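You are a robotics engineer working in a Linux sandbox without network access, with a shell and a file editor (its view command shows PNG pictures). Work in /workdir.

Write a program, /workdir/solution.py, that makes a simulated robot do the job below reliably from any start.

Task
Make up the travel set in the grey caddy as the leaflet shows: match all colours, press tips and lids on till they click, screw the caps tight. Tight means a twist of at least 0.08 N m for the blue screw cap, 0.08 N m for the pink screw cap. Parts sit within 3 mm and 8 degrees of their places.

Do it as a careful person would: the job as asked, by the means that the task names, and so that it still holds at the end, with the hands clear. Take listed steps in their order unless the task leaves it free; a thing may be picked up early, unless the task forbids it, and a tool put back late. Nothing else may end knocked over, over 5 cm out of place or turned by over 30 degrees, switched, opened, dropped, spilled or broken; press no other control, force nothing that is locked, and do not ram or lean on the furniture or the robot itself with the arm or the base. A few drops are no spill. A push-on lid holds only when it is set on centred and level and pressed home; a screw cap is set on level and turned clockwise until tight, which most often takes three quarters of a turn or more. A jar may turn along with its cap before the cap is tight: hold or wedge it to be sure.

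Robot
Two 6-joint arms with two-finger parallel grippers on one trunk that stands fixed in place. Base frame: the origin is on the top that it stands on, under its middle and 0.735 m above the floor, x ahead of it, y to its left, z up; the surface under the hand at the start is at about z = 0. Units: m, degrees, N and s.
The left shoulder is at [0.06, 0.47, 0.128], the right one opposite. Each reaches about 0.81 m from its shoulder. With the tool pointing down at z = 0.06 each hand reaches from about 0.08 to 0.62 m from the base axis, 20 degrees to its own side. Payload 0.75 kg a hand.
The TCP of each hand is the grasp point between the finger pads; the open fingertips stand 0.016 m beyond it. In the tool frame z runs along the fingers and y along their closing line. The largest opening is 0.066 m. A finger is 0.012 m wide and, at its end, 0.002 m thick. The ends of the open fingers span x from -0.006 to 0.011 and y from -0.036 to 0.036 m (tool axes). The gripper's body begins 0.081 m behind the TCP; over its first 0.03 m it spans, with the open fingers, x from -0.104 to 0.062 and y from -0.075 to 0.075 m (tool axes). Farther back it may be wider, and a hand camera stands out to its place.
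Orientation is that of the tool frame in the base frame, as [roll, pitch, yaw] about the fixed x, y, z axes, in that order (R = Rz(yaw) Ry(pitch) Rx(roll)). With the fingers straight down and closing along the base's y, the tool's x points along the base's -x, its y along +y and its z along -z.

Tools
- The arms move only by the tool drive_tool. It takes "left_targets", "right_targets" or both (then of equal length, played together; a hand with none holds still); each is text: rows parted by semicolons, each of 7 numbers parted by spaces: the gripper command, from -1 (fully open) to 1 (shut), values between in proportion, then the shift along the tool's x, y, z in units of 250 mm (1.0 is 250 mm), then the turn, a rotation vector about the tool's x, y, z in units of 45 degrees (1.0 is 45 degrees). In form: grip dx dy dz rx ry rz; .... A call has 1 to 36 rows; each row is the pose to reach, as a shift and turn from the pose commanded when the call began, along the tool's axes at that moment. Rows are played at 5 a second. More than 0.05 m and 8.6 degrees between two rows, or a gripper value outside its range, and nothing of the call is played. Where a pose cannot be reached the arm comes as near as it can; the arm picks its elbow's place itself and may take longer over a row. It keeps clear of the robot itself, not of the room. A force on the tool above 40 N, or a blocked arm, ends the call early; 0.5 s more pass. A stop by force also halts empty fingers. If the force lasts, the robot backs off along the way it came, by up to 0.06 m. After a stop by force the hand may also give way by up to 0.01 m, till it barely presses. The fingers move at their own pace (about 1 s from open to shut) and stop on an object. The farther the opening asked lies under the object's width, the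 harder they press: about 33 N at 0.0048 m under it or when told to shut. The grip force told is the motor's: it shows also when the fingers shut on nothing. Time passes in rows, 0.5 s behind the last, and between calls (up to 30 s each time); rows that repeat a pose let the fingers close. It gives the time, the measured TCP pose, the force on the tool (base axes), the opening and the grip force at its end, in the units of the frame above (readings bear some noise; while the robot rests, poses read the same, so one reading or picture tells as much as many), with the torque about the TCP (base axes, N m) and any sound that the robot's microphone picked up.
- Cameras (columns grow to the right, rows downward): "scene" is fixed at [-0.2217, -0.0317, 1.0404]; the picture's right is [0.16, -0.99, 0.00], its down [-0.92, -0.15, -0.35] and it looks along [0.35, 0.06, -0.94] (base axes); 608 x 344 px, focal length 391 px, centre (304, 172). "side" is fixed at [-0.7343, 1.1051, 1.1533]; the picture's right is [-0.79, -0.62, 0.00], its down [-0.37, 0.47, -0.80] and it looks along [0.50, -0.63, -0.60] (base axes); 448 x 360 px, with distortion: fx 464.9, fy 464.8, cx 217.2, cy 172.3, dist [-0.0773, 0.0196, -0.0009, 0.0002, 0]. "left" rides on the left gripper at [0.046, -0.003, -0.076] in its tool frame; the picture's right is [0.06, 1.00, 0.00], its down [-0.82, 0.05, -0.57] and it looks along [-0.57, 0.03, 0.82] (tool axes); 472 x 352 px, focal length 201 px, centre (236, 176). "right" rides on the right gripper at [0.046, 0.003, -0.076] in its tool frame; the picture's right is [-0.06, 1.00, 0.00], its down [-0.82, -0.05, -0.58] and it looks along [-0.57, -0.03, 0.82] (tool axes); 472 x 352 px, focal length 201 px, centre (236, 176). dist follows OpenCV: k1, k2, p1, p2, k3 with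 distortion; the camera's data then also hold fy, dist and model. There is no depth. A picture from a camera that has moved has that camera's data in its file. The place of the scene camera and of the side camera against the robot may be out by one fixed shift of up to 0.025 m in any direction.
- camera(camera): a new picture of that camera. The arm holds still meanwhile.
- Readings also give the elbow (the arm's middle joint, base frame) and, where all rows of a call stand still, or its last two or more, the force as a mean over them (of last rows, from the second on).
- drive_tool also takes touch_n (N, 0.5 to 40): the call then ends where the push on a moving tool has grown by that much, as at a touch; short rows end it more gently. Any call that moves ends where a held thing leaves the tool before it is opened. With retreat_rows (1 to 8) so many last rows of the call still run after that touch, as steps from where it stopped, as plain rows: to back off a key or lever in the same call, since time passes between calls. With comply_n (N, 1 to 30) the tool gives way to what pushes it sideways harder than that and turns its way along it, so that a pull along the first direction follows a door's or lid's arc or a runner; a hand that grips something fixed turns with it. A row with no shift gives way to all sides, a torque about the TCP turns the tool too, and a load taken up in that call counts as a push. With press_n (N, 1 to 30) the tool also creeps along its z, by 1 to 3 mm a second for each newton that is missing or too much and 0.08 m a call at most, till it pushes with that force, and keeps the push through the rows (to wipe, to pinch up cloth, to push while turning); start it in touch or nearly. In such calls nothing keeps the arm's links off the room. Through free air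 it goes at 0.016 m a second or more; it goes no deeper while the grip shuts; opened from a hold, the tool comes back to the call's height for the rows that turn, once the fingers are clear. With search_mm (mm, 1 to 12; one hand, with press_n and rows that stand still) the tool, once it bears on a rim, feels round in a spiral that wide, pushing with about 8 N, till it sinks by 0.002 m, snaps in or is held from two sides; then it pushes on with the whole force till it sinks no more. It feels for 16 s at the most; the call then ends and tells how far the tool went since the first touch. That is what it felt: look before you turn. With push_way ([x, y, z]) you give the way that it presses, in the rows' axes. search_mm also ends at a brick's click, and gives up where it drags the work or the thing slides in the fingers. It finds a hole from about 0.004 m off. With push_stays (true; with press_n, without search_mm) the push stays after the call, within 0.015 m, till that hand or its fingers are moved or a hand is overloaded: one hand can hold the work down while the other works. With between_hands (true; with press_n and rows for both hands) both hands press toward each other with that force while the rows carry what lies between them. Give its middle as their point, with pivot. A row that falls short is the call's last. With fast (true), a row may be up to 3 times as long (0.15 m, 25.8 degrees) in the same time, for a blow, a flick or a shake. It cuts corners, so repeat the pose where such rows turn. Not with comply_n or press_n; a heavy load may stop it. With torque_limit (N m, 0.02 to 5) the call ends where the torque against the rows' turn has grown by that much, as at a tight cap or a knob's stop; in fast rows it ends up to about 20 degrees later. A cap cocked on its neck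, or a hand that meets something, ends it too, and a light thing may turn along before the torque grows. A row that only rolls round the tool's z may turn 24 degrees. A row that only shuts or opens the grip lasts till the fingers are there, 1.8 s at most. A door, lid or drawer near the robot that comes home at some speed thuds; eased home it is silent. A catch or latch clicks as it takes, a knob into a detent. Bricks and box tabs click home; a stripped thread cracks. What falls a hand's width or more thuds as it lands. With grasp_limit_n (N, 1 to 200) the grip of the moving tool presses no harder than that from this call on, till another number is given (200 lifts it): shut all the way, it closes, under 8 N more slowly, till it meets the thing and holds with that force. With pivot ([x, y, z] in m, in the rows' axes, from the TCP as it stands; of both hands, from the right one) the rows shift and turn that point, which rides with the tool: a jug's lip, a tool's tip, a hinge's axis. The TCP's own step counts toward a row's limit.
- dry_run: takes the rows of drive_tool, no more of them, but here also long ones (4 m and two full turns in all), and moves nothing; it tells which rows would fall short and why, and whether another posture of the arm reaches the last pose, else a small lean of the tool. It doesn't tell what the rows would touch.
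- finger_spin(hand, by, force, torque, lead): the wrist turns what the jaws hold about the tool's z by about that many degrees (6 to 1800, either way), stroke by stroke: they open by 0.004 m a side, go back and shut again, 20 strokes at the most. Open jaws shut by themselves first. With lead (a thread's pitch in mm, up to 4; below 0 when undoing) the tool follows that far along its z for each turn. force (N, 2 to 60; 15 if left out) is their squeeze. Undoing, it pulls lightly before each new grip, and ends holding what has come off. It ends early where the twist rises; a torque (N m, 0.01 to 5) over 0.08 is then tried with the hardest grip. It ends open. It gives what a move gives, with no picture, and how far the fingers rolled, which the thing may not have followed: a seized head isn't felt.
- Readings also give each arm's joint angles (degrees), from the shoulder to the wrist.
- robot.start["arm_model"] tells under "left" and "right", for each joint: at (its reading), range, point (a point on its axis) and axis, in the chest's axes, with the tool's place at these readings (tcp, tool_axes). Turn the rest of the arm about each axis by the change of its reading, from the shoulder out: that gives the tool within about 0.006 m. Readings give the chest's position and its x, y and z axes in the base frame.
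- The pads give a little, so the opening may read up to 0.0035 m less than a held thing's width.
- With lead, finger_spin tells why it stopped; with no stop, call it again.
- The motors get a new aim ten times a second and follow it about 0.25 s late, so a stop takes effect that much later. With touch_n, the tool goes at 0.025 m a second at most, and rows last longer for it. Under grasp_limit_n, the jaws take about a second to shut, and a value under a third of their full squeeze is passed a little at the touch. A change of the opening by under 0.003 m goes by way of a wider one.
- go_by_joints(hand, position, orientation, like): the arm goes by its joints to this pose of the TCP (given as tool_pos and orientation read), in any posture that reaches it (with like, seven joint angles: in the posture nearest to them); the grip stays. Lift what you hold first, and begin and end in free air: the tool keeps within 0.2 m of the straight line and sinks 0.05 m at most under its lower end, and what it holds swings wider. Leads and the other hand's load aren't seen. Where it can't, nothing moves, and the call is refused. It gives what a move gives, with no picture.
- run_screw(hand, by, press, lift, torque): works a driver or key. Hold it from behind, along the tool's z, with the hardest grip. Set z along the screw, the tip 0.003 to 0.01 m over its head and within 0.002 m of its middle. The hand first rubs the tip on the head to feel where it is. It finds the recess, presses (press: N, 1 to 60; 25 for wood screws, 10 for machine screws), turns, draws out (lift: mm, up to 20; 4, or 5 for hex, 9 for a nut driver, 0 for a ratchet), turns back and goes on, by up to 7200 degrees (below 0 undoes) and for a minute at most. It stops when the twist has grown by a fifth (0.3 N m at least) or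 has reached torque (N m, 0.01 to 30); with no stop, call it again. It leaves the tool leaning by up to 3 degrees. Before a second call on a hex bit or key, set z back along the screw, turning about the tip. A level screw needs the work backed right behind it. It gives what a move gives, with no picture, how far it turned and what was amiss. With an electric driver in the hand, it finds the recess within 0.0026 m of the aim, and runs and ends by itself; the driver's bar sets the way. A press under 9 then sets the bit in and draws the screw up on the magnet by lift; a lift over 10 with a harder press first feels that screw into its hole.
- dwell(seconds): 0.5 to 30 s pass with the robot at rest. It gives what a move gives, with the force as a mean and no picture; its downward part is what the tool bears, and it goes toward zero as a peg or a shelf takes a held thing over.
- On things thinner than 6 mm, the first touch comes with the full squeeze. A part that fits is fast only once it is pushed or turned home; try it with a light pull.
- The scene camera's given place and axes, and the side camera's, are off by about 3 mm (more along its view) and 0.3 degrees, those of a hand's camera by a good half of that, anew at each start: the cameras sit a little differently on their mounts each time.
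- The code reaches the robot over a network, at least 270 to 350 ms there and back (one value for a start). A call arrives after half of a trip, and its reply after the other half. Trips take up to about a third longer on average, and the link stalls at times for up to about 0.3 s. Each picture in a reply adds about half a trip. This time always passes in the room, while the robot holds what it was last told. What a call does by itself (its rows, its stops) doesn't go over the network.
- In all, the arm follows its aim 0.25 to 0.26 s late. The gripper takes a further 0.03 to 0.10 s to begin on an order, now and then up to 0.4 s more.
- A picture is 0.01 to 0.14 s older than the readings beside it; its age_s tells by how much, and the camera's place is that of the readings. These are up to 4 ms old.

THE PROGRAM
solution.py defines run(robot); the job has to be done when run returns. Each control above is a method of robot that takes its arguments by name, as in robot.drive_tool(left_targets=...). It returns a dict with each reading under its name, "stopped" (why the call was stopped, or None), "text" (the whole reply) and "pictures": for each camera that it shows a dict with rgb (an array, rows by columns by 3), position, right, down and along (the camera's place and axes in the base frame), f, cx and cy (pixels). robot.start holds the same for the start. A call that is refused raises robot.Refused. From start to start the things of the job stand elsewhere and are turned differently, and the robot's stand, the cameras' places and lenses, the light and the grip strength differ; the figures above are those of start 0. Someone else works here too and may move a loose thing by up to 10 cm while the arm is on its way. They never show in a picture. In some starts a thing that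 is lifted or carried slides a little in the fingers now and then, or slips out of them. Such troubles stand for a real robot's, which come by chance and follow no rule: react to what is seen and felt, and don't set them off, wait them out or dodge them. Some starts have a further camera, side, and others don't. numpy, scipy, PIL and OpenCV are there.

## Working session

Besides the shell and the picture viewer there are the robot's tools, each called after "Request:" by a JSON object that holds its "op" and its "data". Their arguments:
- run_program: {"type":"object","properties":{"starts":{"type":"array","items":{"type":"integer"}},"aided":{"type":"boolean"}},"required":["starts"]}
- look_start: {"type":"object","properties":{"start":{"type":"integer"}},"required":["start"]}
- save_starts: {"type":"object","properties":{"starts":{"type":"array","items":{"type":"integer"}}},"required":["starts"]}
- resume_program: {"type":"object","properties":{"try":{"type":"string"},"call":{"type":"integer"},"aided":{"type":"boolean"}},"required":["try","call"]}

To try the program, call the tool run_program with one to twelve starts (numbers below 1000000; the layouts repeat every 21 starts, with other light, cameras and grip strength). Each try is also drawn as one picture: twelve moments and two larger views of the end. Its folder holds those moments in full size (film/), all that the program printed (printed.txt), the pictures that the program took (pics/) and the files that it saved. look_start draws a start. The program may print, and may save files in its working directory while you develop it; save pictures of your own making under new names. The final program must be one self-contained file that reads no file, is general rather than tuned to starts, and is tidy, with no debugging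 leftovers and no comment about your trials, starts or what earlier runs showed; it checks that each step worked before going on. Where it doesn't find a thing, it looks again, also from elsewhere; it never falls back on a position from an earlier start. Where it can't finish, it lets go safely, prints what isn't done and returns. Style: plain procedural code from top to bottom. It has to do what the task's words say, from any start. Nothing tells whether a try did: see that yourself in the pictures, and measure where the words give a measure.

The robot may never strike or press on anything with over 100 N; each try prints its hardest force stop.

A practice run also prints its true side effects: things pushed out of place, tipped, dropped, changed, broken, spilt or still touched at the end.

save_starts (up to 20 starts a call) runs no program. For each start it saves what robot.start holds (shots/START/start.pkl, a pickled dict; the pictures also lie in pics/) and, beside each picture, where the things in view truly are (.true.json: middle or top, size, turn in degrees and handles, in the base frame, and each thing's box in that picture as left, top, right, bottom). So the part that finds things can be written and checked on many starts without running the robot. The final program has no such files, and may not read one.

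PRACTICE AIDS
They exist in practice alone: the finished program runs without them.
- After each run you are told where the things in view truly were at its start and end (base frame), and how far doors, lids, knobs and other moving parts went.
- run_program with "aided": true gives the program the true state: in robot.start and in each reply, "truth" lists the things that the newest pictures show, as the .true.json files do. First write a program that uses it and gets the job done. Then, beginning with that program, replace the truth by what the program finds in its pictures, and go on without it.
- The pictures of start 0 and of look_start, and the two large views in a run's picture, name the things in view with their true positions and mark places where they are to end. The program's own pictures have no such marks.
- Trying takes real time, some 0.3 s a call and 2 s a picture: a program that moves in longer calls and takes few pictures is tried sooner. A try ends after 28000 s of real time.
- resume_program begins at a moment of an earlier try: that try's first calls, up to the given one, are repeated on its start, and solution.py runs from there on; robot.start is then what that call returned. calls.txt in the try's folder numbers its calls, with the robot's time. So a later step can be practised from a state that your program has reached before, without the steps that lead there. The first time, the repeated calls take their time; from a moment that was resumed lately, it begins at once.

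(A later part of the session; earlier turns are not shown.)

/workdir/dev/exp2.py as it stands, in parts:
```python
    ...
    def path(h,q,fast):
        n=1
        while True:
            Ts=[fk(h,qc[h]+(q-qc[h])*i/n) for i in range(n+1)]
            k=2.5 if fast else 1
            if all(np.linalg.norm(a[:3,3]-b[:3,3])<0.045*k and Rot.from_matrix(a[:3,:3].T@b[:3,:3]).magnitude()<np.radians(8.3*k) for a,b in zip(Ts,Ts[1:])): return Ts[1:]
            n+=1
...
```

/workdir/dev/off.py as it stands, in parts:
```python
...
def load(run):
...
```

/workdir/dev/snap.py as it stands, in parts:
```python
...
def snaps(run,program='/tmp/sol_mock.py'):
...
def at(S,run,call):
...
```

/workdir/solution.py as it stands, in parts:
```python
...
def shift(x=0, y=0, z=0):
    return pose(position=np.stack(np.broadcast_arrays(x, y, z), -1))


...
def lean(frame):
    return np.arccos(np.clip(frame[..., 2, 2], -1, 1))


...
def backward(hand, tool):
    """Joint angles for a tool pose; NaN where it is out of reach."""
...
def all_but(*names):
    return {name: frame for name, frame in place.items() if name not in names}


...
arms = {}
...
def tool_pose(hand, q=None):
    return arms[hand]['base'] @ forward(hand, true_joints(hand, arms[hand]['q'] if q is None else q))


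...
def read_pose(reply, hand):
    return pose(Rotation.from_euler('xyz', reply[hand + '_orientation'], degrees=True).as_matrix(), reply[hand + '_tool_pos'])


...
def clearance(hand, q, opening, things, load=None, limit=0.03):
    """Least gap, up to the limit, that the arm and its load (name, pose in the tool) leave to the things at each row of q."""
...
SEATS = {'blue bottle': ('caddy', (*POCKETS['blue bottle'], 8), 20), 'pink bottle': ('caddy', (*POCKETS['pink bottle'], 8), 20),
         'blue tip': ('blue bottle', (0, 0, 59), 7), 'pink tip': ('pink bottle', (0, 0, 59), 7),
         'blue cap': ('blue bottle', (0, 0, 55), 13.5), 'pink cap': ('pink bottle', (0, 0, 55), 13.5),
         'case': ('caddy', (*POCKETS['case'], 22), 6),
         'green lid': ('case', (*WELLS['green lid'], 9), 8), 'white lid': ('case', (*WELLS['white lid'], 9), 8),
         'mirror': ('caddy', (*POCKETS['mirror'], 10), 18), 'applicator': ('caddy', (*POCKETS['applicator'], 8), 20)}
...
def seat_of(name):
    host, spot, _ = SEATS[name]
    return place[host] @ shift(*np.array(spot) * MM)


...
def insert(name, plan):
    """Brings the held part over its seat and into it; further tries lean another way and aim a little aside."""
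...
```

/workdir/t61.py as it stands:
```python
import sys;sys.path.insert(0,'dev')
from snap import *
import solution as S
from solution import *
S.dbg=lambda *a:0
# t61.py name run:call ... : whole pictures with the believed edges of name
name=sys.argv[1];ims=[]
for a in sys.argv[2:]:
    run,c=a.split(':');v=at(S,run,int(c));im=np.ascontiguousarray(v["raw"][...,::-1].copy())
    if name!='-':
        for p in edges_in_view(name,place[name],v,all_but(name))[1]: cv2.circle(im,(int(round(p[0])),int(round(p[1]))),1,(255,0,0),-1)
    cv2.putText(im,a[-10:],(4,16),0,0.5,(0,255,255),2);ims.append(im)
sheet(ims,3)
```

Request:
{"op": "run_program", "data": {"starts": [124,125,126,127,128,129,130,131,132,133,136,143]}}

```text
start 124: the program ran to its end; ended at 1026 s after 640 calls; force stops 0; side effects: none; picture: runs/035_start124/film.png
truly, at the start (base frame, m): travel caddy middle [0.138, -0.053, 0.014], turned -91.0 degrees; blue dropper bottle middle [0.035, 0.131, 0.041], turned 77.0 degrees; pink dropper bottle middle [0.227, -0.099, 0.033], turned 150.0 degrees; flat lens case middle [0.048, -0.253, 0.019], turned 5.0 degrees; pocket mirror middle [0.206, -0.245, 0.037], turned -90.0 degrees; lens applicator middle [0.197, 0.167, 0.038], turned -93.0 degrees; blue dropper tip middle [-0.002, 0.244, 0.012], turned -144.0 degrees; blue screw cap middle [0.136, 0.297, 0.011], turned -1.0 degrees; pink dropper tip middle [0.116, 0.14, 0.02], turned -2.0 degrees; pink screw cap middle [0.133, 0.055, 0.011], turned -4.0 degrees; white press lid middle [0.038, -0.151, 0.01], turned -25.0 degrees; green press lid middle [0.16, -0.214, 0.014], turned -96.0 degrees; travel set leaflet middle [0.392, 0.029, 0.133], turned -86.0 degrees;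 second travel set parts board middle [0.14, -0.245, 0.011], turned -90.0 degrees; first travel set parts board middle [0.132, 0.17, 0.01], turned -93.0 degrees
truly, at the end (base frame, m): travel caddy middle [0.14, -0.052, 0.014], turned -91.0 degrees; blue dropper bottle middle [0.165, 0.003, 0.041], turned -2.0 degrees; pink dropper bottle middle [0.164, -0.05, 0.041], turned 179.0 degrees; flat lens case middle [0.114, -0.023, 0.031], turned -91.0 degrees; pocket mirror middle [0.166, -0.104, 0.039], turned -91.0 degrees; lens applicator middle [0.115, -0.104, 0.038], turned 149.0 degrees; blue dropper tip middle [0.165, 0.003, 0.079], turned 22.0 degrees; blue screw cap middle [0.165, 0.003, 0.079], turned 166.0 degrees; pink dropper tip middle [0.164, -0.05, 0.079], turned -37.0 degrees; pink screw cap middle [0.164, -0.05, 0.079], turned -168.0 degrees; white press lid middle [0.115, -0.005, 0.037], turned -68.0 degrees; green press lid middle [0.114, -0.041, 0.037], turned -72.0 degrees; second travel set parts board middle [0.14, -0.245, 0.011], turned -90.0 degrees; first travel set parts board middle [0.132, 0.171, 0.01], turned -93.0 degrees; travel set leaflet middle [0.392, 0.029, 0.133], turned -86.0 degrees
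pink bottle: the right arm was stopped: stopped in row 7 (right hand): the held thing left the tool; the commanded pose is now the measured one
blue tip: the left arm was stopped: stopped in row 9 (left hand): the held thing left the tool; the commanded pose is now the measured one
pink cap: the seat of the pink cap does not show
pink cap: the pink cap lies otherwise than it seemed
The travel set is made up.

start 125: the program ran to its end; ended at 819 s after 540 calls; force stops 0; side effects: none; picture: runs/035_start125/film.png
truly, at the start (base frame, m): travel caddy middle [0.129, -0.036, 0.014], turned -87.0 degrees; blue dropper bottle middle [-0.029, 0.086, 0.033], turned -71.0 degrees; pink dropper bottle middle [-0.014, 0.235, 0.033], turned 30.0 degrees; flat lens case middle [0.189, -0.371, 0.014], turned 65.0 degrees; pocket mirror middle [0.211, -0.266, 0.037], turned -96.0 degrees; lens applicator middle [0.205, 0.175, 0.038], turned -90.0 degrees; blue dropper tip middle [0.25, 0.069, 0.012], turned 55.0 degrees; blue screw cap middle [0.151, 0.257, 0.024], turned 64.0 degrees; pink dropper tip middle [0.215, 0.147, 0.02], turned -83.0 degrees; pink screw cap middle [0.23, 0.253, 0.024], turned 139.0 degrees; white press lid middle [-0.002, -0.08, 0.006], turned 13.0 degrees; green press lid middle [0.173, -0.245, 0.014], turned 150.0 degrees; travel set leaflet middle [0.389, -0.015, 0.133], turned -93.0 degrees; first travel set parts board middle [0.14, 0.175, 0.01], turned -90.0 degrees; second travel set parts board middle [0.145, -0.259, 0.011], turned -96.0 degrees
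truly, at the end (base frame, m): travel caddy middle [0.132, -0.033, 0.014], turned -88.0 degrees; blue dropper bottle middle [0.153, 0.023, 0.041], turned 91.0 degrees; pink dropper bottle middle [0.156, -0.031, 0.041], turned -90.0 degrees; flat lens case middle [0.105, -0.006, 0.031], turned -88.0 degrees; pocket mirror middle [0.159, -0.085, 0.039], turned -88.0 degrees; lens applicator middle [0.11, -0.086, 0.038], turned -107.0 degrees; blue dropper tip middle [0.153, 0.023, 0.079], turned -99.0 degrees; blue screw cap middle [0.153, 0.023, 0.079], turned 94.0 degrees; pink dropper tip middle [0.156, -0.031, 0.079], turned -115.0 degrees; pink screw cap middle [0.156, -0.031, 0.079], turned 133.0 degrees; white press lid middle [0.104, 0.012, 0.037], turned 56.0 degrees; green press lid middle [0.106, -0.024, 0.037], turned 107.0 degrees; second travel set parts board middle [0.145, -0.259, 0.011], turned -96.0 degrees; first travel set parts board middle [0.139, 0.176, 0.01], turned -90.0 degrees; travel set leaflet middle [0.389, -0.015, 0.133], turned -93.0 degrees
case: the case is not where it was
The travel set is made up.

start 126: the program ran to its end; ended at 819 s after 546 calls; force stops 0; side effects: none; picture: runs/035_start126/film.png
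truly, at the start (base frame, m): travel caddy middle [0.13, -0.046, 0.014], turned -90.0 degrees; blue dropper bottle middle [0.154, 0.168, 0.041], turned -92.0 degrees; pink dropper bottle middle [0.218, 0.138, 0.041], turned -52.0 degrees; flat lens case middle [0.088, -0.326, 0.017], turned -17.0 degrees; pocket mirror middle [0.206, -0.245, 0.037], turned -90.0 degrees; lens applicator middle [0.191, 0.175, 0.038], turned -83.0 degrees; blue dropper tip middle [0.008, 0.262, 0.012], turned -26.0 degrees; blue screw cap middle [0.242, -0.016, 0.016], turned 165.0 degrees; pink dropper tip middle [0.233, 0.184, 0.012], turned 163.0 degrees; pink screw cap middle [0.226, 0.383, 0.016], turned 120.0 degrees; white press lid middle [0.153, -0.167, 0.014], turned -131.0 degrees; green press lid middle [-0.004, -0.104, 0.006], turned 149.0 degrees; travel set leaflet middle [0.391, -0.043, 0.133], turned -85.0 degrees; first travel set parts board middle [0.126, 0.167, 0.01], turned -83.0 degrees; second travel set parts board middle [0.14, -0.245, 0.011], turned -90.0 degrees
truly, at the end (base frame, m): travel caddy middle [0.132, -0.038, 0.014], turned -88.0 degrees; blue dropper bottle middle [0.154, 0.019, 0.041], turned 179.0 degrees; pink dropper bottle middle [0.156, -0.035, 0.041], turned -91.0 degrees; flat lens case middle [0.105, -0.01, 0.031], turned -88.0 degrees; pocket mirror middle [0.161, -0.09, 0.039], turned -88.0 degrees; lens applicator middle [0.109, -0.09, 0.038], turned -77.0 degrees; blue dropper tip middle [0.154, 0.019, 0.079], turned -144.0 degrees; blue screw cap middle [0.154, 0.019, 0.079], turned 148.0 degrees; pink screw cap middle [0.156, -0.035, 0.079], turned -104.0 degrees; white press lid middle [0.105, 0.008, 0.037], turned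 -40.0 degrees; green press lid middle [0.106, -0.028, 0.037], turned -127.0 degrees; second travel set parts board middle [0.14, -0.245, 0.011], turned -90.0 degrees; first travel set parts board middle [0.126, 0.168, 0.01], turned -83.0 degrees; travel set leaflet middle [0.391, -0.043, 0.133], turned -85.0 degrees
The travel set is made up.

start 127: the program ran to its end; ended at 858 s after 564 calls; force stops 0; side effects: none; picture: runs/035_start127/film.png
truly, at the start (base frame, m): travel caddy middle [0.14, -0.04, 0.014], turned -90.0 degrees; blue dropper bottle middle [0.23, 0.122, 0.041], turned 160.0 degrees; pink dropper bottle middle [-0.036, 0.183, 0.033], turned -28.0 degrees; flat lens case middle [0.023, -0.208, 0.012], turned -138.0 degrees; pocket mirror middle [0.214, -0.271, 0.037], turned -79.0 degrees; lens applicator middle [0.205, 0.175, 0.038], turned -90.0 degrees; blue dropper tip middle [0.168, 0.222, 0.02], turned -150.0 degrees; blue screw cap middle [0.173, 0.102, 0.024], turned 53.0 degrees; pink dropper tip middle [0.05, 0.331, 0.012], turned 135.0 degrees; pink screw cap middle [0.211, 0.254, 0.024], turned -35.0 degrees; white press lid middle [-0.004, -0.35, 0.006], turned 178.0 degrees; green press lid middle [0.237, 0.002, 0.006], turned 152.0 degrees; travel set leaflet middle [0.382, -0.03, 0.133], turned -91.0 degrees; first travel set parts board middle [0.14, 0.175, 0.01], turned -90.0 degrees; second travel set parts board middle [0.149, -0.284, 0.011], turned -79.0 degrees
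truly, at the end (base frame, m): travel caddy middle [0.142, -0.038, 0.014], turned -91.0 degrees; blue dropper bottle middle [0.167, 0.017, 0.041], turned 87.0 degrees; pink dropper bottle middle [0.166, -0.037, 0.041], turned -92.0 degrees; flat lens case middle [0.117, -0.009, 0.031], turned -90.0 degrees; pocket mirror middle [0.167, -0.091, 0.039], turned -90.0 degrees; lens applicator middle [0.117, -0.09, 0.038], turned -95.0 degrees; blue dropper tip middle [0.167, 0.017, 0.079], turned -170.0 degrees; blue screw cap middle [0.167, 0.017, 0.079], turned 169.0 degrees; pink dropper tip middle [0.166, -0.037, 0.079], turned 68.0 degrees; pink screw cap middle [0.166, -0.037, 0.079], turned -18.0 degrees; white press lid middle [0.117, 0.009, 0.037], turned 25.0 degrees; green press lid middle [0.117, -0.027, 0.037], turned 56.0 degrees; second travel set parts board middle [0.148, -0.284, 0.011], turned -79.0 degrees; first travel set parts board middle [0.14, 0.176, 0.01], turned -90.0 degrees; travel set leaflet middle [0.382, -0.03, 0.133], turned -91.0 degrees
case: the case is not where it was
The travel set is made up.

start 128: the program ran to its end; ended at 910 s after 604 calls; force stops 0; side effects: none; picture: runs/035_start128/film.png
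truly, at the start (base frame, m): travel caddy middle [0.137, -0.044, 0.014], turned -84.0 degrees; blue dropper bottle middle [0.137, 0.098, 0.041], turned 47.0 degrees; pink dropper bottle middle [0.043, 0.226, 0.041], turned 75.0 degrees; flat lens case middle [0.256, -0.341, 0.009], turned -110.0 degrees; pocket mirror middle [0.206, -0.245, 0.037], turned -90.0 degrees; lens applicator middle [0.205, 0.175, 0.038], turned -90.0 degrees; blue dropper tip middle [0.23, -0.038, 0.012], turned -80.0 degrees; blue screw cap middle [0.223, 0.237, 0.024], turned 46.0 degrees; pink dropper tip middle [0.231, -0.083, 0.012], turned -170.0 degrees; pink screw cap middle [0.118, 0.209, 0.024], turned 150.0 degrees; white press lid middle [-0.011, -0.106, 0.006], turned -77.0 degrees; green press lid middle [-0.031, -0.173, 0.006], turned 129.0 degrees; travel set leaflet middle [0.359, -0.035, 0.133], turned -90.0 degrees; first travel set parts board middle [0.14, 0.175, 0.01], turned -90.0 degrees; second travel set parts board middle [0.14, -0.245, 0.011], turned -90.0 degrees
truly, at the end (base frame, m): travel caddy middle [0.138, -0.038, 0.014], turned -85.0 degrees; blue dropper bottle middle [0.157, 0.02, 0.041], turned -177.0 degrees; pink dropper bottle middle [0.162, -0.034, 0.041], turned -87.0 degrees; flat lens case middle [0.11, -0.012, 0.031], turned -85.0 degrees; pocket mirror middle [0.17, -0.088, 0.039], turned -85.0 degrees; lens applicator middle [0.119, -0.092, 0.038], turned -28.0 degrees; blue dropper tip middle [0.157, 0.02, 0.079], turned -147.0 degrees; blue screw cap middle [0.157, 0.02, 0.079], turned -127.0 degrees; pink dropper tip middle [0.162, -0.034, 0.079], turned 113.0 degrees; pink screw cap middle [0.162, -0.034, 0.079], turned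 147.0 degrees; white press lid middle [0.109, 0.006, 0.037], turned -149.0 degrees; green press lid middle [0.112, -0.03, 0.037], turned -76.0 degrees; second travel set parts board middle [0.14, -0.245, 0.011], turned -90.0 degrees; first travel set parts board middle [0.138, 0.176, 0.01], turned -89.0 degrees; travel set leaflet middle [0.359, -0.035, 0.133], turned -90.0 degrees
pink bottle: the left arm was stopped: stopped in row 10 (left hand): the held thing left the tool; the commanded pose is now the measured one
pink cap: the pink cap is not where it was
The travel set is made up.

start 129: the program ran to its end; ended at 836 s after 536 calls; force stops 0; side effects: none; picture: runs/035_start129/film.png
truly, at the start (base frame, m): travel caddy middle [0.188, -0.048, 0.014], turned 102.0 degrees; blue dropper bottle middle [0.309, 0.238, 0.033], turned -150.0 degrees; pink dropper bottle middle [0.205, 0.135, 0.041], turned -153.0 degrees; flat lens case middle [0.015, -0.224, 0.013], turned 31.0 degrees; pocket mirror middle [0.206, -0.245, 0.037], turned -90.0 degrees; lens applicator middle [0.205, 0.175, 0.038], turned -90.0 degrees; blue dropper tip middle [0.168, 0.286, 0.012], turned 87.0 degrees; blue screw cap middle [0.086, 0.336, 0.016], turned 75.0 degrees; pink dropper tip middle [0.218, 0.296, 0.012], turned -39.0 degrees; pink screw cap middle [0.061, 0.242, 0.024], turned 101.0 degrees; white press lid middle [0.378, -0.32, 0.006], turned 58.0 degrees; green press lid middle [0.112, -0.189, 0.014], turned 116.0 degrees; travel set leaflet middle [0.37, -0.04, 0.133], turned -90.0 degrees; second travel set parts board middle [0.14, -0.245, 0.011], turned -90.0 degrees; first travel set parts board middle [0.14, 0.175,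 0.01], turned -90.0 degrees
truly, at the end (base frame, m): travel caddy middle [0.188, -0.047, 0.014], turned 99.0 degrees; blue dropper bottle middle [0.173, -0.106, 0.041], turned 98.0 degrees; pink dropper bottle middle [0.165, -0.053, 0.041], turned -84.0 degrees; flat lens case middle [0.219, -0.071, 0.031], turned 99.0 degrees; pocket mirror middle [0.155, 0.0, 0.039], turned 99.0 degrees; lens applicator middle [0.203, 0.009, 0.038], turned -171.0 degrees; blue dropper tip middle [0.173, -0.106, 0.079], turned -170.0 degrees; blue screw cap middle [0.173, -0.106, 0.079], turned -136.0 degrees; pink dropper tip middle [0.165, -0.053, 0.079], turned -37.0 degrees; pink screw cap middle [0.165, -0.053, 0.079], turned 122.0 degrees; white press lid middle [0.222, -0.088, 0.037], turned -178.0 degrees; green press lid middle [0.216, -0.053, 0.037], turned -158.0 degrees; second travel set parts board middle [0.14, -0.245, 0.011], turned -90.0 degrees; first travel set parts board middle [0.14, 0.176, 0.01], turned -90.0 degrees; travel set leaflet middle [0.37, -0.04, 0.133], turned -90.0 degrees
The travel set is made up.

start 130: the program ran to its end; ended at 1006 s after 641 calls; force stops 0; side effects: none; picture: runs/035_start130/film.png
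truly, at the start (base frame, m): travel caddy middle [0.123, -0.036, 0.014], turned -98.0 degrees; blue dropper bottle middle [0.243, 0.325, 0.013], turned -85.0 degrees; pink dropper bottle middle [0.175, 0.115, 0.041], turned -7.0 degrees; flat lens case middle [0.241, -0.191, 0.017], turned 82.0 degrees; pocket mirror middle [0.212, -0.267, 0.037], turned -91.0 degrees; lens applicator middle [0.205, 0.175, 0.038], turned -90.0 degrees; blue dropper tip middle [0.022, 0.258, 0.012], turned -127.0 degrees; blue screw cap middle [0.165, 0.366, 0.016], turned 27.0 degrees; pink dropper tip middle [0.02, -0.127, 0.012], turned 38.0 degrees; pink screw cap middle [0.153, 0.202, 0.024], turned 31.0 degrees; white press lid middle [0.077, -0.2, 0.014], turned 109.0 degrees; green press lid middle [0.066, -0.328, 0.014], turned 149.0 degrees; travel set leaflet middle [0.387, -0.044, 0.133], turned -88.0 degrees; first travel set parts board middle [0.14, 0.175, 0.01], turned -90.0 degrees; second travel set parts board middle [0.146, -0.266, 0.011], turned -91.0 degrees
truly, at the end (base frame, m): travel caddy middle [0.126, -0.031, 0.014], turned -97.0 degrees; blue dropper bottle middle [0.157, 0.022, 0.041], turned 172.0 degrees; pink dropper bottle middle [0.15, -0.032, 0.041], turned 80.0 degrees; flat lens case middle [0.104, 0.001, 0.031], turned -97.0 degrees; pocket mirror middle [0.145, -0.086, 0.039], turned -97.0 degrees; lens applicator middle [0.095, -0.08, 0.038], turned -15.0 degrees; blue dropper tip middle [0.157, 0.022, 0.079], turned -52.0 degrees; blue screw cap middle [0.157, 0.022, 0.079], turned 59.0 degrees; pink dropper tip middle [0.15, -0.032, 0.079], turned 98.0 degrees; pink screw cap middle [0.15, -0.032, 0.079], turned -30.0 degrees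; white press lid middle [0.106, 0.019, 0.037], turned -148.0 degrees; green press lid middle [0.102, -0.017, 0.037], turned 47.0 degrees; second travel set parts board middle [0.146, -0.266, 0.011], turned -91.0 degrees; first travel set parts board middle [0.141, 0.178, 0.01], turned -89.0 degrees; travel set leaflet middle [0.387, -0.044, 0.133], turned -88.0 degrees
blue tip: the left arm was stopped: stopped in row 12 (left hand): the held thing left the tool; the commanded pose is now the measured one
blue tip: the blue tip has slipped out
blue tip: the caddy is not where it was
blue tip: the caddy is not where it was
The travel set is made up.

start 131: the program ran to its end; ended at 1121 s after 723 calls; force stops 0; side effects: none; picture: runs/035_start131/film.png
truly, at the start (base frame, m): travel caddy middle [0.15, -0.051, 0.014], turned -90.0 degrees; blue dropper bottle middle [-0.055, 0.095, 0.033], turned 166.0 degrees; pink dropper bottle middle [0.094, 0.333, 0.033], turned -19.0 degrees; flat lens case middle [0.165, -0.343, 0.015], turned -28.0 degrees; pocket mirror middle [0.215, -0.249, 0.037], turned -89.0 degrees; lens applicator middle [0.205, 0.175, 0.038], turned -90.0 degrees; blue dropper tip middle [0.235, 0.042, 0.006], turned 9.0 degrees; blue screw cap middle [0.184, 0.056, 0.011], turned -179.0 degrees; pink dropper tip middle [0.239, 0.145, 0.02], turned -19.0 degrees; pink screw cap middle [0.22, 0.238, 0.024], turned -142.0 degrees; white press lid middle [0.246, -0.025, 0.006], turned 162.0 degrees; green press lid middle [-0.052, -0.241, 0.006], turned -61.0 degrees; travel set leaflet middle [0.391, -0.017, 0.133], turned -93.0 degrees; first travel set parts board middle [0.14, 0.175, 0.01], turned -90.0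 degrees; second travel set parts board middle [0.149, -0.249, 0.011], turned -89.0 degrees
truly, at the end (base frame, m): travel caddy middle [0.15, -0.04, 0.014], turned -90.0 degrees; blue dropper bottle middle [0.174, 0.017, 0.041], turned 89.0 degrees; pink dropper bottle middle [0.174, -0.038, 0.041], turned 89.0 degrees; flat lens case middle [0.124, -0.011, 0.031], turned -90.0 degrees; pocket mirror middle [0.176, -0.092, 0.039], turned -89.0 degrees; lens applicator middle [0.126, -0.092, 0.038], turned -91.0 degrees; blue dropper tip middle [0.174, 0.017, 0.079], turned -64.0 degrees; blue screw cap middle [0.174, 0.017, 0.079], turned 74.0 degrees; pink screw cap middle [0.174, -0.038, 0.079], turned -177.0 degrees; white press lid middle [0.124, 0.007, 0.037], turned 90.0 degrees; green press lid middle [0.124, -0.029, 0.037], turned 61.0 degrees; second travel set parts board middle [0.149, -0.249, 0.011], turned -89.0 degrees; first travel set parts board middle [0.14, 0.177, 0.01], turned -89.0 degrees; travel set leaflet middle [0.391, -0.017, 0.133], turned -93.0 degrees
blue cap: the blue cap lies otherwise than it seemed
blue cap: the blue cap does not go in
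blue cap: the blue cap does not go in
blue cap: the blue cap lies otherwise than it seemed
The travel set is made up.

start 132: the program ran to its end; ended at 1031 s after 681 calls; force stops 0; side effects: none; picture: runs/035_start132/film.png
truly, at the start (base frame, m): travel caddy middle [0.14, 0.06, 0.014], turned -90.0 degrees; blue dropper bottle middle [0.048, 0.239, 0.021], turned 0.0 degrees; pink dropper bottle middle [-0.028, 0.335, 0.013], turned 180.0 degrees; flat lens case middle [0.128, -0.303, 0.013], turned 43.0 degrees; pocket mirror middle [0.206, -0.197, 0.037], turned -97.0 degrees; lens applicator middle [0.187, 0.287, 0.038], turned -99.0 degrees; blue screw cap middle [0.221, 0.36, 0.024], turned 179.0 degrees; pink dropper tip middle [0.287, 0.303, 0.012], turned -147.0 degrees; pink screw cap middle [0.1, 0.339, 0.024], turned -133.0 degrees; white press lid middle [0.141, -0.105, 0.014], turned 31.0 degrees; green press lid middle [0.147, -0.162, 0.014], turned 144.0 degrees; travel set leaflet middle [0.377, 0.057, 0.133], turned -91.0 degrees; second travel set parts board middle [0.14, -0.189, 0.011], turned -97.0 degrees; first travel set parts board middle [0.123, 0.298, 0.01], turned -99.0 degrees
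truly, at the end (base frame, m): travel caddy middle [0.14, 0.064, 0.014], turned -89.0 degrees; blue dropper bottle middle [0.163, 0.12, 0.041], turned 91.0 degrees; pink dropper bottle middle [0.163, 0.066, 0.041], turned 90.0 degrees; flat lens case middle [0.114, 0.092, 0.031], turned -89.0 degrees; pocket mirror middle [0.166, 0.011, 0.039], turned -88.0 degrees; lens applicator middle [0.116, 0.012, 0.038], turned -34.0 degrees; blue screw cap middle [0.163, 0.12, 0.079], turned -132.0 degrees; pink screw cap middle [0.163, 0.066, 0.079], turned 140.0 degrees; white press lid middle [0.114, 0.11, 0.037], turned 38.0 degrees; green press lid middle [0.114, 0.074, 0.037], turned -10.0 degrees; first travel set parts board middle [0.122, 0.299, 0.01], turned -99.0 degrees; second travel set parts board middle [0.14, -0.188, 0.011], turned -97.0 degrees; travel set leaflet middle [0.377, 0.057, 0.133], turned -91.0 degrees
pink bottle: the pink bottle is not where it was
pink bottle: the pink bottle is not to be seen
pink bottle: the pink bottle lies otherwise than it seemed
green lid: the green lid lies otherwise than it seemed
green lid: the green lid lies otherwise than it seemed
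The travel set is made up.

start 133: the program ran to its end; ended at 1106 s after 745 calls; force stops 0; side effects: none; picture: runs/035_start133/film.png
truly, at the start (base frame, m): travel caddy middle [0.133, -0.044, 0.014], turned -94.0 degrees; blue dropper bottle middle [-0.036, 0.159, 0.033], turned -34.0 degrees; pink dropper bottle middle [0.225, 0.366, 0.033], turned 15.0 degrees; flat lens case middle [0.037, -0.222, 0.016], turned -30.0 degrees; pocket mirror middle [0.206, -0.245, 0.037], turned -90.0 degrees; lens applicator middle [0.205, 0.175, 0.038], turned -90.0 degrees; blue dropper tip middle [0.194, 0.047, 0.006], turned 13.0 degrees; blue screw cap middle [0.155, 0.346, 0.016], turned 39.0 degrees; pink dropper tip middle [0.248, -0.007, 0.012], turned -105.0 degrees; pink screw cap middle [0.273, 0.244, 0.011], turned 90.0 degrees; white press lid middle [0.235, -0.062, 0.006], turned -81.0 degrees; green press lid middle [-0.004, -0.113, 0.006], turned 142.0 degrees; travel set leaflet middle [0.39, 0.005, 0.133], turned -91.0 degrees; second travel set parts board middle [0.14, -0.245, 0.011], turned -90.0 degrees; first travel set parts board middle [0.14, 0.175, 0.01], turned -90.0 degrees
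truly, at the end (base frame, m): travel caddy middle [0.134, -0.038, 0.014], turned -92.0 degrees; blue dropper bottle middle [0.16, 0.017, 0.041], turned -2.0 degrees; pink dropper bottle middle [0.158, -0.037, 0.041], turned 85.0 degrees; flat lens case middle [0.109, -0.009, 0.031], turned -92.0 degrees; pocket mirror middle [0.16, -0.092, 0.039], turned -92.0 degrees; lens applicator middle [0.109, -0.089, 0.038], turned 31.0 degrees; blue screw cap middle [0.16, 0.017, 0.079], turned -138.0 degrees; pink dropper tip middle [0.158, -0.037, 0.079], turned 95.0 degrees; pink screw cap middle [0.158, -0.037, 0.079], turned 70.0 degrees; white press lid middle [0.11, 0.009, 0.037], turned -137.0 degrees; green press lid middle [0.108, -0.027, 0.037], turned 112.0 degrees; second travel set parts board middle [0.14, -0.245, 0.011], turned -90.0 degrees; first travel set parts board middle [0.14, 0.176, 0.01], turned -90.0 degrees; travel set leaflet middle [0.39, 0.005, 0.133], turned -91.0 degrees
blue tip: the fingers have missed the blue tip
pink tip: the right arm was stopped: stopped in row 10 (right hand): the held thing left the tool; the commanded pose is now the measured one
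blue tip: the caddy is not where it was
blue cap: the blue cap has slipped out
pink cap: the left arm was stopped: stopped in row 8 (left hand): the held thing left the tool; the commanded pose is now the measured one
green lid: the right arm was stopped: stopped in row 19 (right hand): the held thing left the tool; the commanded pose is now the measured one
green lid: the green lid lies otherwise than it seemed
The travel set is made up.

start 136: the program ran to its end; ended at 927 s after 602 calls; force stops 0; side effects: none; picture: runs/035_start136/film.png
truly, at the start (base frame, m): travel caddy middle [0.12, 0.022, 0.014], turned -84.0 degrees; blue dropper bottle middle [0.072, 0.167, 0.021], turned 164.0 degrees; pink dropper bottle middle [0.217, 0.033, 0.033], turned -74.0 degrees; flat lens case middle [0.077, -0.125, 0.019], turned 127.0 degrees; pocket mirror middle [0.206, -0.195, 0.037], turned -90.0 degrees; lens applicator middle [0.205, 0.225, 0.038], turned -90.0 degrees; blue dropper tip middle [0.003, 0.2, 0.012], turned 31.0 degrees; blue screw cap middle [0.268, 0.246, 0.011], turned 88.0 degrees; pink dropper tip middle [0.225, 0.343, 0.012], turned -47.0 degrees; pink screw cap middle [0.011, 0.243, 0.011], turned 82.0 degrees; white press lid middle [0.049, -0.331, 0.006], turned 42.0 degrees; green press lid middle [0.189, -0.278, 0.014], turned 76.0 degrees; first travel set parts board middle [0.14, 0.225, 0.01], turned -90.0 degrees; travel set leaflet middle [0.392, 0.043, 0.133], turned -92.0 degrees; second travel set parts board middle [0.14, -0.195, 0.011], turned -90.0 degrees
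truly, at the end (base frame, m): travel caddy middle [0.121, 0.028, 0.014], turned -85.0 degrees; blue dropper bottle middle [0.141, 0.086, 0.041], turned -85.0 degrees; pink dropper bottle middle [0.145, 0.032, 0.041], turned 3.0 degrees; flat lens case middle [0.093, 0.055, 0.031], turned -86.0 degrees; pocket mirror middle [0.151, -0.022, 0.039], turned -85.0 degrees; lens applicator middle [0.102, -0.025, 0.038], turned 45.0 degrees; blue dropper tip middle [0.141, 0.086, 0.079], turned 159.0 degrees; blue screw cap middle [0.141, 0.086, 0.079], turned -134.0 degrees; pink dropper tip middle [0.145, 0.032, 0.079], turned 138.0 degrees; pink screw cap middle [0.145, 0.032, 0.079], turned -173.0 degrees; white press lid middle [0.092, 0.073, 0.037], turned 101.0 degrees; green press lid middle [0.095, 0.037, 0.037], turned -17.0 degrees; first travel set parts board middle [0.14, 0.225, 0.01], turned -90.0 degrees; second travel set parts board middle [0.14, -0.195, 0.011], turned -90.0 degrees; travel set leaflet middle [0.392, 0.043, 0.133], turned -92.0 degrees
The travel set is made up.

start 143: the program ran to its end; ended at 899 s after 581 calls; force stops 0; side effects: none; picture: runs/035_start143/film.png
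truly, at the start (base frame, m): travel caddy middle [0.151, -0.042, 0.014], turned -90.0 degrees; blue dropper bottle middle [-0.009, 0.279, 0.013], turned -75.0 degrees; pink dropper bottle middle [0.226, 0.389, 0.033], turned 116.0 degrees; flat lens case middle [0.021, -0.156, 0.013], turned 122.0 degrees; pocket mirror middle [0.206, -0.245, 0.037], turned -90.0 degrees; lens applicator middle [0.205, 0.175, 0.038], turned -90.0 degrees; blue dropper tip middle [0.18, 0.059, 0.006], turned 117.0 degrees; blue screw cap middle [0.032, 0.317, 0.016], turned 159.0 degrees; pink dropper tip middle [0.142, 0.32, 0.012], turned -63.0 degrees; pink screw cap middle [0.002, 0.166, 0.016], turned -119.0 degrees; white press lid middle [0.094, -0.338, 0.011], turned -166.0 degrees; green press lid middle [0.204, -0.303, 0.014], turned -62.0 degrees; travel set leaflet middle [0.387, 0.016, 0.133], turned -89.0 degrees; second travel set parts board middle [0.14, -0.245, 0.011], turned -90.0 degrees; first travel set parts board middle [0.14, 0.175, 0.01], turned -90.0 degrees
truly, at the end (base frame, m): travel caddy middle [0.152, -0.038, 0.014], turned -90.0 degrees; blue dropper bottle middle [0.175, 0.018, 0.041], turned -92.0 degrees; pink dropper bottle middle [0.176, -0.036, 0.041], turned 180.0 degrees; flat lens case middle [0.126, -0.01, 0.031], turned -90.0 degrees; pocket mirror middle [0.178, -0.091, 0.039], turned -89.0 degrees; lens applicator middle [0.128, -0.091, 0.038], turned -7.0 degrees; blue dropper tip middle [0.175, 0.018, 0.079], turned -133.0 degrees; blue screw cap middle [0.175, 0.018, 0.079], turned -22.0 degrees; pink dropper tip middle [0.176, -0.036, 0.079], turned 15.0 degrees; pink screw cap middle [0.176, -0.036, 0.079], turned -57.0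 degrees; white press lid middle [0.126, 0.008, 0.037], turned 134.0 degrees; green press lid middle [0.126, -0.028, 0.037], turned 63.0 degrees; second travel set parts board middle [0.139, -0.245, 0.011], turned -90.0 degrees; first travel set parts board middle [0.14, 0.175, 0.01], turned -90.0 degrees; travel set leaflet middle [0.387, 0.016, 0.133], turned -89.0 degrees
applicator: the left arm was stopped: stopped in row 8 (left hand): the held thing left the tool; the commanded pose is now the measured one
The travel set is made up.
```

```bash
cd /workdir; cp -r src /tmp/src_bak11; for s in 131 132 133; do echo == $s; grep "TROUBLE\|SLID\|EARLY\|MOVED\|SHOVE (\|pop\|thud\|crack\|REFUSED\|PLAN" runs/035_start$s/dbg.txt | sed 's/opening=.*turn=[^ ]*//; s/effort=[^ ]*//' | cut -c1-170; done
```

```text
== 131
[48 69] PLAN blue bottle cost=0.12  hand=left slant=0.21 spin=4.71  (0 38 7 26) from [-60.0 94.5 32.0] 0.05
[82 135] PLAN pink bottle cost=0.90  hand=left slant=-0.42 spin=3.14  (0 38 7 26) from [93.5 332.9 34.7] 0.15
[110 174] PLAN blue tip cost=4.28  hand=left slant=1.47 spin=0.00  (0 17 2 11) from [235.1 40.4 6.8] 103.99
[136 223] PLAN pink tip cost=0.03  hand=left slant=0.00 spin=0.00  (0 15.50 3 11) from [239.3 144.0 20.5] 0.03
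[166 268] PLAN blue cap cost=4.42  hand=left slant=1.68 spin=0.00  stop=[346.7 412.3 11.4 90.0] (0 19 4 23) from [184.0 55.1 10.5] 91.26
[172 288] TROUBLE blue cap the blue cap lies otherwise than it seemed
[173 290] PLAN pink cap cost=0.01  hand=left slant=0.00 spin=0.00  (0 21 8 23) from [220.0 237.3 23.4] 0.04
[268 434] PLAN blue cap cost=2.79  hand=left slant=1.26 spin=0.00  (0 21 8 23) from [184.6 56.6 10.2] 89.99
[326 514] TROUBLE blue cap the blue cap does not go in
[339 535] PLAN blue cap cost=2.15  hand=left slant=1.05 spin=0.00  (0 21 8 23) from [360.4 418.5 11.7] 89.83
[397 609] TROUBLE blue cap the blue cap does not go in
[410 629] PLAN blue cap cost=0.01  hand=left slant=0.00 spin=3.14  (0 21 8 23) from [319.3 319.4 14.1] 0.10
[414 636] TROUBLE blue cap the blue cap lies otherwise than it seemed
[415 638] PLAN blue cap cost=6.90  hand=left slant=-2.30 spin=3.14  stop=[306.7 312.3 11.4 90.0] (0 19 4 23) from [320.4 320.5 15.1] 179.63
[441 681] PLAN blue cap cost=2.06  hand=left slant=0.84 spin=0.00  (0 21 8 23) from [318.7 320.8 10.1] 89.79
[531 820] PLAN case cost=4.15  hand=right slant=-0.42 spin=0.79  stop=[340.0 -360.0 0.0 0.0] (18 14 2.50 24) from [165.4 -344.2 14.9] 13.54
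[555 870] PLAN case cost=0.14  hand=right slant=0.21 spin=0.52  (18 14 2.50 24) from [339.6 -360.0 6.7] 0.98
[583 910] PLAN green lid cost=1.02  hand=right slant=0.00 spin=0.00  (0 5.50 1.50 29) from [-52.9 -242.6 6.4] 0.04
[610 954] PLAN white lid cost=0.90  hand=right slant=0.21 spin=0.00  (0 5.50 1.50 29) from [246.3 -26.1 6.2] 0.37
[644 1004] PLAN mirror cost=0.01  hand=right slant=0.00 spin=3.14  (0 33 7 4) from [215.2 -250.3 35.8] 0.06
[677 1049] PLAN applicator cost=0.12  hand=left slant=0.21 spin=0.00  (0 36 6 12) from [204.7 174.0 36.8] 0.33
== 132
[48 64] PLAN blue bottle cost=2.10  hand=left slant=1.05 spin=4.71  (0 38 7 26) from [42.3 237.9 21.6] 89.71
[79 124] PLAN pink bottle cost=8.16  hand=left slant=-1.47 spin=1.57  stop=[331.4 403.5 13.0 90.0] (0 34 4 26) from [-34.2 334.9 13.3] 90.20
[83 133] TROUBLE pink bottle the pink bottle is not where it was
[148 230] TROUBLE pink bottle the pink bottle is not to be seen
[199 313] PLAN pink bottle cost=7.86  hand=left slant=0.84 spin=4.71  (0 38 7 26) from [-60.0 374.5 14.4] 94.42
[204 322] TROUBLE pink bottle the pink bottle lies otherwise than it seemed
[205 325] PLAN pink bottle cost=12.73  hand=left slant=1.05 spin=4.71  stop=[360.0 420.0 0.0 0.0] (0 38 7 26) from [-59.4 377.0 14.6] 102.11
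[231 361] PLAN pink bottle cost=0.01  hand=left slant=0.00 spin=0.00  (0 38 7 26) from [358.1 412.6 32.9] 0.08
[262 404] PLAN blue tip cost=0.03  hand=left slant=0.00 spin=2.36  (0 15.50 3 11) from [164.5 168.6 12.1] 0.19
[292 445] PLAN pink tip cost=0.11  hand=left slant=0.00 spin=1.05  (0 15.50 3 11) from [282.1 302.6 12.7] 0.20
[321 487] PLAN blue cap cost=0.07  hand=left slant=0.00 spin=4.71  (0 21 8 23) from [215.4 360.4 22.5] 0.11
[413 621] PLAN pink cap cost=0.39  hand=left slant=-0.21 spin=4.71  (0 21 8 23) from [92.4 340.0 23.1] 0.32
[499 748] PLAN case cost=1.04  hand=right slant=0.42 spin=2.62  (18 14 2.50 24) from [123.5 -303.8 14.1] 7.21
[511 765]   SLID 0.40 76.73 [-5.8 4.4 1.7 -0.4 3.2 -20.5]
[514 771]   SLID 0.58 111.90 [0.7 0.4 -0.2 0.2 -0.3 -2.7]
[527 789] PLAN green lid cost=0.97  hand=right slant=0.00 spin=0.00  (0 5.50 1.50 29) from [141.4 -159.5 13.4] 0.04
[533 798] TROUBLE green lid the green lid lies otherwise than it seemed
[534 800] PLAN white lid cost=1.16  hand=left slant=0.21 spin=0.00  (0 5.50 1.50 29) from [137.3 -105.1 13.7] 0.58
[568 849] PLAN green lid cost=10.11  hand=right slant=2.51 spin=3.14  stop=[316.3 -315.6 14.5 90.0] (0 5.50 1.50 29) from [142.0 -162.6 13.1] 179.98
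[573 880] TROUBLE green lid the green lid lies otherwise than it seemed
[574 882] PLAN green lid cost=1.12  hand=right slant=0.00 spin=4.45  (0 5.50 1.50 29) from [145.2 -162.5 13.6] 0.02
[611 933] PLAN mirror cost=0.04  hand=right slant=0.00 spin=3.14  (0 33 7 4) from [202.1 -196.7 36.1] 1.86
[647 980] PLAN applicator cost=0.01  hand=left slant=0.00 spin=0.00  (0 36 6 12) from [181.9 285.8 37.2] 0.42
== 133
[48 64] PLAN blue bottle cost=0.01  hand=left slant=0.00 spin=3.14  (0 38 7 26) from [-39.3 159.3 34.8] 0.10
[78 123] PLAN pink bottle cost=0.04  hand=left slant=0.00 spin=4.71  (0 38 7 26) from [220.8 368.3 32.8] 0.11
[112 168] PLAN blue tip cost=8.99  hand=left slant=2.09 spin=0.00  stop=[329.9 354.2 9.4 104.0] (0 8 4 14.50) from [190.6 48.3 6.9] 104.07
[136 205] PLAN blue tip cost=4.22  hand=left slant=1.26 spin=0.00  (0 17 2 11) from [340.8 360.4 5.9] 104.06
[147 219] TROUBLE blue tip the fingers have missed the blue tip
[149 222] PLAN pink tip cost=0.03  hand=right slant=0.00 spin=0.00  (0 15.50 3 11) from [245.4 -5.4 12.9] 0.05
[169 252] TROUBLE pink tip the right arm was stopped: stopped in row 10 (right hand): the held thing left the tool; the commanded pose is now the measured one
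[179 265] PLAN blue tip cost=4.78  hand=left slant=-1.26 spin=3.14  (0 17 2 11) from [339.1 359.5 7.1] 104.00
[194 288] TROUBLE blue tip the caddy is not where it was
[216 322] PLAN pink tip cost=6.52  hand=right slant=-1.88 spin=3.14  stop=[349.9 -425.8 9.4 104.0] (0 17 2 11) from [223.1 -19.5 7.7] 104.02
[242 372] PLAN pink tip cost=4.17  hand=right slant=1.26 spin=0.00  (0 17 2 11) from [359.2 -418.4 5.9] 103.89
[253 387]   SLID 0.63 45.28 [-1.6 -1.0 -0.0 -0.0 0.1 0.1]
[269 411] PLAN blue tip cost=4.21  hand=left slant=1.26 spin=0.00  (0 17 2 11) from [400.9 422.3 6.7] 104.02
[297 453] PLAN blue cap cost=0.28  hand=left slant=-0.21 spin=5.24  (0 21 8 23) from [151.5 347.3 15.1] 0.04
[309 471]    > drive_tool heard: thud
[309 471] TROUBLE blue cap the blue cap has slipped out
[310 472] PLAN pink cap cost=4.15  hand=left slant=-1.68 spin=3.14  stop=[326.7 352.3 11.4 90.0] (0 21 8 23) from [269.4 245.1 10.8] 90.11
[336 509] PLAN pink cap cost=2.08  hand=left slant=0.84 spin=0.00  (0 21 8 23) from [340.5 361.3 11.2] 89.93
[349 527] TROUBLE pink cap the left arm was stopped: stopped in row 8 (left hand): the held thing left the tool; the commanded pose is now the measured one
[357 537] PLAN blue cap cost=3.34  hand=left slant=1.47 spin=0.00  (0 21 8 23) from [185.5 66.1 12.7] 90.06
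[463 697] PLAN pink cap cost=2.79  hand=left slant=1.05 spin=0.00  (0 21 8 23) from [232.1 303.3 11.3] 90.05
[556 834] PLAN case cost=0.44  hand=right slant=0.21 spin=0.79  (18 14 2.50 24) from [34.3 -221.5 16.9] 11.73
[585 875] PLAN green lid cost=0.98  hand=right slant=0.00 spin=2.62  (0 5.50 1.50 29) from [-7.7 -110.3 6.3] 0.14
[600 900] TROUBLE green lid the right arm was stopped: stopped in row 19 (right hand): the held thing left the tool; the commanded pose is now the measured one
[601 901] PLAN white lid cost=0.95  hand=right slant=0.00 spin=0.26  (0 5.50 1.50 29) from [232.9 -61.1 5.7] 0.96
[640 953] PLAN green lid cost=1.29  hand=right slant=0.21 spin=0.00  (0 5.50 1.50 29) from [50.2 -184.7 20.0] 25.50
[644 960] TROUBLE green lid the green lid lies otherwise than it seemed
[645 962] PLAN green lid cost=1.26  hand=right slant=0.21 spin=2.36  (0 5.50 1.50 29) from [49.6 -185.7 14.8] 0.00
[671 1000] PLAN mirror cost=0.01  hand=right slant=0.00 spin=3.14  (0 33 7 4) from [204.3 -244.5 35.8] 0.45
[706 1047] PLAN applicator cost=0.12  hand=left slant=0.21 spin=0.26  (0 36 6 12) from [203.5 176.4 36.4] 0.32
```

```bash
cd /workdir; awk -F'[][ ]' '$2>=268 && $2<=339' runs/035_start131/dbg.txt | grep -v "trim\|caddy False\|review" | cut -c1-140
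```

```text
[268 434]   host pink bottle 0.93 19.38 [-0.1 0.1 -0.0 -0.2 -0.2 -0.1]
[268 434]   in seat pink cap 0.55 35.41 free 52.50 [-0.9 2.9 1.4 16.0 4.8 4.3] [0.2 -0.2 -0.4 0.4 0.1 -0.0]
[268 434]   tight True -0.00
[268 434] ==  blue cap loose
[268 434] PLAN blue cap cost=2.79 effort=0.51 hand=left slant=1.26 spin=0.00 opening=0.04 release=0.03 turn=3.93 (0 21 8 23) from [184.6 56.
[268 434] SHOVE None
[272 450]   loose blue cap 0.96 63.82 [0.2 0.0 1.3 -0.0 -0.0 -0.1] tilt 89.98
[274 452]   loose blue cap 0.98 132.01 [0.0 0.1 -0.1 0.0 0.0 0.1] tilt 89.94
[277 455]   loose blue cap 0.96 197.11 [-0.0 0.0 0.1 0.1 0.0 -0.1] tilt 89.86
[278 457]     squeeze 200 21.40 -0.10
[278 457]   gripped 21.40
[278 457]   hold [1.2 -0.0 -0.9 0.0 -0.1 0.0]
[279 457]   held blue cap 0.90 62.55 [0.4 0.1 -0.0 0.0 -0.1 -0.3]
[282 464]   held blue cap 0.73 50.54 [0.4 -0.1 0.0 0.0 -0.0 -0.3]
[282 464]   host blue bottle 0.00 0.00 [0.0 0.0 0.0 0.0 0.0 0.0]
[282 464]   way [0.2 -1.0 0.0] [0.2 -1.0 -0.0]
[287 470]   held blue cap 0.78 54.00 [0.4 -0.1 0.0 0.0 -0.0 -0.2]
[287 470]   host blue bottle 0.45 13.49 [-0.1 0.0 -0.0 0.1 -0.0 0.0]
[289 472]   held blue cap 0.77 53.47 [0.4 -0.1 0.0 0.0 -0.0 -0.2]
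[289 472]   host blue bottle 0.68 19.50 [-0.1 -0.1 0.0 0.3 -0.3 0.0]
[289 472]   hangs 0.21 7.50 stands 0.62 19.45
[293 477]   held blue cap 0.71 49.50 [0.4 -0.1 0.0 0.0 -0.1 -0.2]
[293 477]   host blue bottle 0.43 13.36 [-0.1 -0.1 0.0 0.4 -0.4 0.0]
[295 479]   held blue cap 0.68 47.54 [0.4 -0.1 0.0 0.0 -0.1 -0.1]
[295 479]   host blue bottle 0.60 19.25 [-0.1 -0.1 0.0 0.4 -0.5 0.1]
[295 479]   hangs 0.20 7.50 stands 0.71 20.62
[301 486]   held blue cap 0.83 58.04 [0.4 -0.1 0.0 0.0 -0.0 -0.1]
[301 486]   host blue bottle 0.55 16.50 [-0.1 -0.1 0.0 0.4 -0.4 -0.0]
[303 488]   held blue cap 0.78 53.99 [0.3 -0.1 0.0 0.0 -0.0 -0.1]
[303 488]   host blue bottle 0.43 13.50 [-0.0 -0.1 -0.0 0.1 -0.2 -0.0]
[303 488]   hangs 0.20 7.50 stands 0.55 15.00
[307 493]   held blue cap 0.72 50.01 [0.5 -0.1 0.0 0.0 -0.1 -0.1]
[307 493]   host blue bottle 0.53 16.09 [-0.1 -0.1 0.0 0.3 -0.5 0.0]
[309 495]   held blue cap 0.76 53.01 [0.5 -0.1 0.0 0.0 -0.1 -0.1]
[309 495]   host blue bottle 0.44 14.66 [-0.1 -0.1 0.0 0.3 -0.4 0.0]
[309 495]   hangs 0.20 7.50 stands 0.71 20.41
[315 502]   held blue cap 0.77 53.54 [0.4 -0.1 0.0 0.0 -0.0 -0.1]
[315 502]   host blue bottle 0.52 16.50 [0.0 0.1 -0.1 -0.4 0.2 0.0]
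[317 504]   held blue cap 0.82 56.99 [0.4 -0.0 0.0 0.0 -0.0 -0.2]
[317 504]   host blue bottle 0.62 13.50 [-0.1 -0.0 0.0 0.3 -0.4 -0.0]
[317 504]   hangs 0.17 6.00 stands 0.64 16.50
[324 512]   held blue cap 0.73 50.47 [0.5 -0.0 0.0 0.0 -0.1 -0.2]
[324 512]   host blue bottle 0.31 11.78 [0.1 -0.0 -0.1 -0.3 0.1 0.0]
[326 514]   held blue cap 0.78 54.51 [0.5 -0.1 0.0 0.0 -0.1 -0.0]
[326 514]   host blue bottle 0.53 14.67 [-0.1 -0.1 0.0 0.2 -0.5 0.0]
[326 514]   hangs 0.21 7.50 stands 0.61 17.41
[326 514] TROUBLE blue cap the blue cap does not go in
[329 521]   held blue cap 0.66 46.49 [0.6 0.2 0.1 -0.0 -0.1 -0.0]
[331 525]   down [0.5 -0.0 20.0 -0.2 -0.2 -0.0] 0.70
[332 526]   down [0.1 0.1 7.3 0.2 -0.0 -0.1] 1.30
[333 528]   down [0.1 -1.0 3.1 -0.0 0.0 0.2] 0.80
[334 529]   down [0.6 -1.0 -0.0 -0.0 -0.1 0.2] 0.10
[335 530]   down [0.4 -1.0 -0.5 -0.1 -0.1 0.2] 6.80
[339 535] ==  blue cap loose
[339 535] PLAN blue cap cost=2.15 effort=0.60 hand=left slant=1.05 spin=0.00 opening=0.04 release=0.03 turn=3.67 (0 21 8 23) from [360.4 418
[339 535] SHOVE None
```

```bash
cd /workdir; export OMP_NUM_THREADS=1; cat > t110.py <<'E'
import sys;sys.path.insert(0,'dev')
from snap import *
import solution as S
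S.dbg=lambda *a:0
run,name,hand,a,b=sys.argv[1],sys.argv[2],sys.argv[3],int(sys.argv[4]),int(sys.argv[5])
log=load(run);sn=snaps(run)
np.set_printoptions(precision=1,suppress=True)
for c in range(a,b+1):
    k=max(x for x in sn if x<=c);at(S,run,k);r=log[c][2]
    if hand+'_tool_pos' not in r: continue
    q=S.backward(hand,S.read_pose(r,hand));T=S.tool_pose(hand,q)@S.arms[hand]['hold']
    M=S.seat_of(name)@S.shift(z=S.SEATS[name][2]*S.MM)
    print(c,log[c][0][:6],(T[:3,3]-M[:3,3])*1000,round(S.lean(T)/S.DEG,1),'F',r[hand+'_ft_force'],'clear',{n:round(float(S.clearance(hand,q,S.arms[hand]['width'],{n:f})[0]*1000),1) for n,f in S.all_but(name).items() if S.clearance(hand,q,S.arms[hand]['width'],{n:f})[0]<0.008})
E
python3 t110.py 035_start131 "blue cap" left 282 303; python3 t61.py "blue cap" 035_start131:282 035_start131:287 035_start131:293
```

```text
283 drive_ [ 1.7 -0.8 20.3] 5.5 F [0.7, -0.6, 1.1] clear {}
284 drive_ [ 0.3 -1.1 20.1] 5.0 F [1.4, -0.8, -0.3] clear {}
285 drive_ [ 0.7 -1.8 14.7] 4.7 F [-0.9, 1.6, 2.1] clear {}
286 drive_ [ 0.8 -3.7 14.7] 4.3 F [-0.1, 1.1, 6.5] clear {}
288 drive_ [ 0.5 -2.1 15.9] 5.1 F [-0.6, 0.1, -2.3] clear {}
290 drive_ [-0.4  0.9 21.1] 5.0 F [0.2, -0.8, -1.7] clear {}
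291 drive_ [ 0.2  0.4 15.8] 5.0 F [-0.1, -0.1, 3.4] clear {}
292 drive_ [ 0.6 -1.6 15.6] 4.6 F [-0.6, -0.6, 6.7] clear {}
294 drive_ [ 0.9 -1.3 16. ] 5.2 F [1.5, -0.7, -0.9] clear {}
296 drive_ [-1.2 -0.2 18. ] 6.1 F [0.4, 0.9, -1.3] clear {}
297 drive_ [-0.9 -0.7 20.3] 5.5 F [0.3, 0.2, -1.6] clear {}
298 drive_ [-1.2 -0.8 20.7] 5.9 F [0.9, -0.6, -2.1] clear {}
299 drive_ [-0.8 -0.9 16. ] 5.3 F [-0.4, 0.1, 1.0] clear {}
300 drive_ [-2.2 -2.4 15.5] 4.6 F [0.3, 1.6, 6.5] clear {}
302 drive_ [-2.1 -2.9 15.9] 5.2 F [-0.1, 0.8, -3.1] clear {}
```

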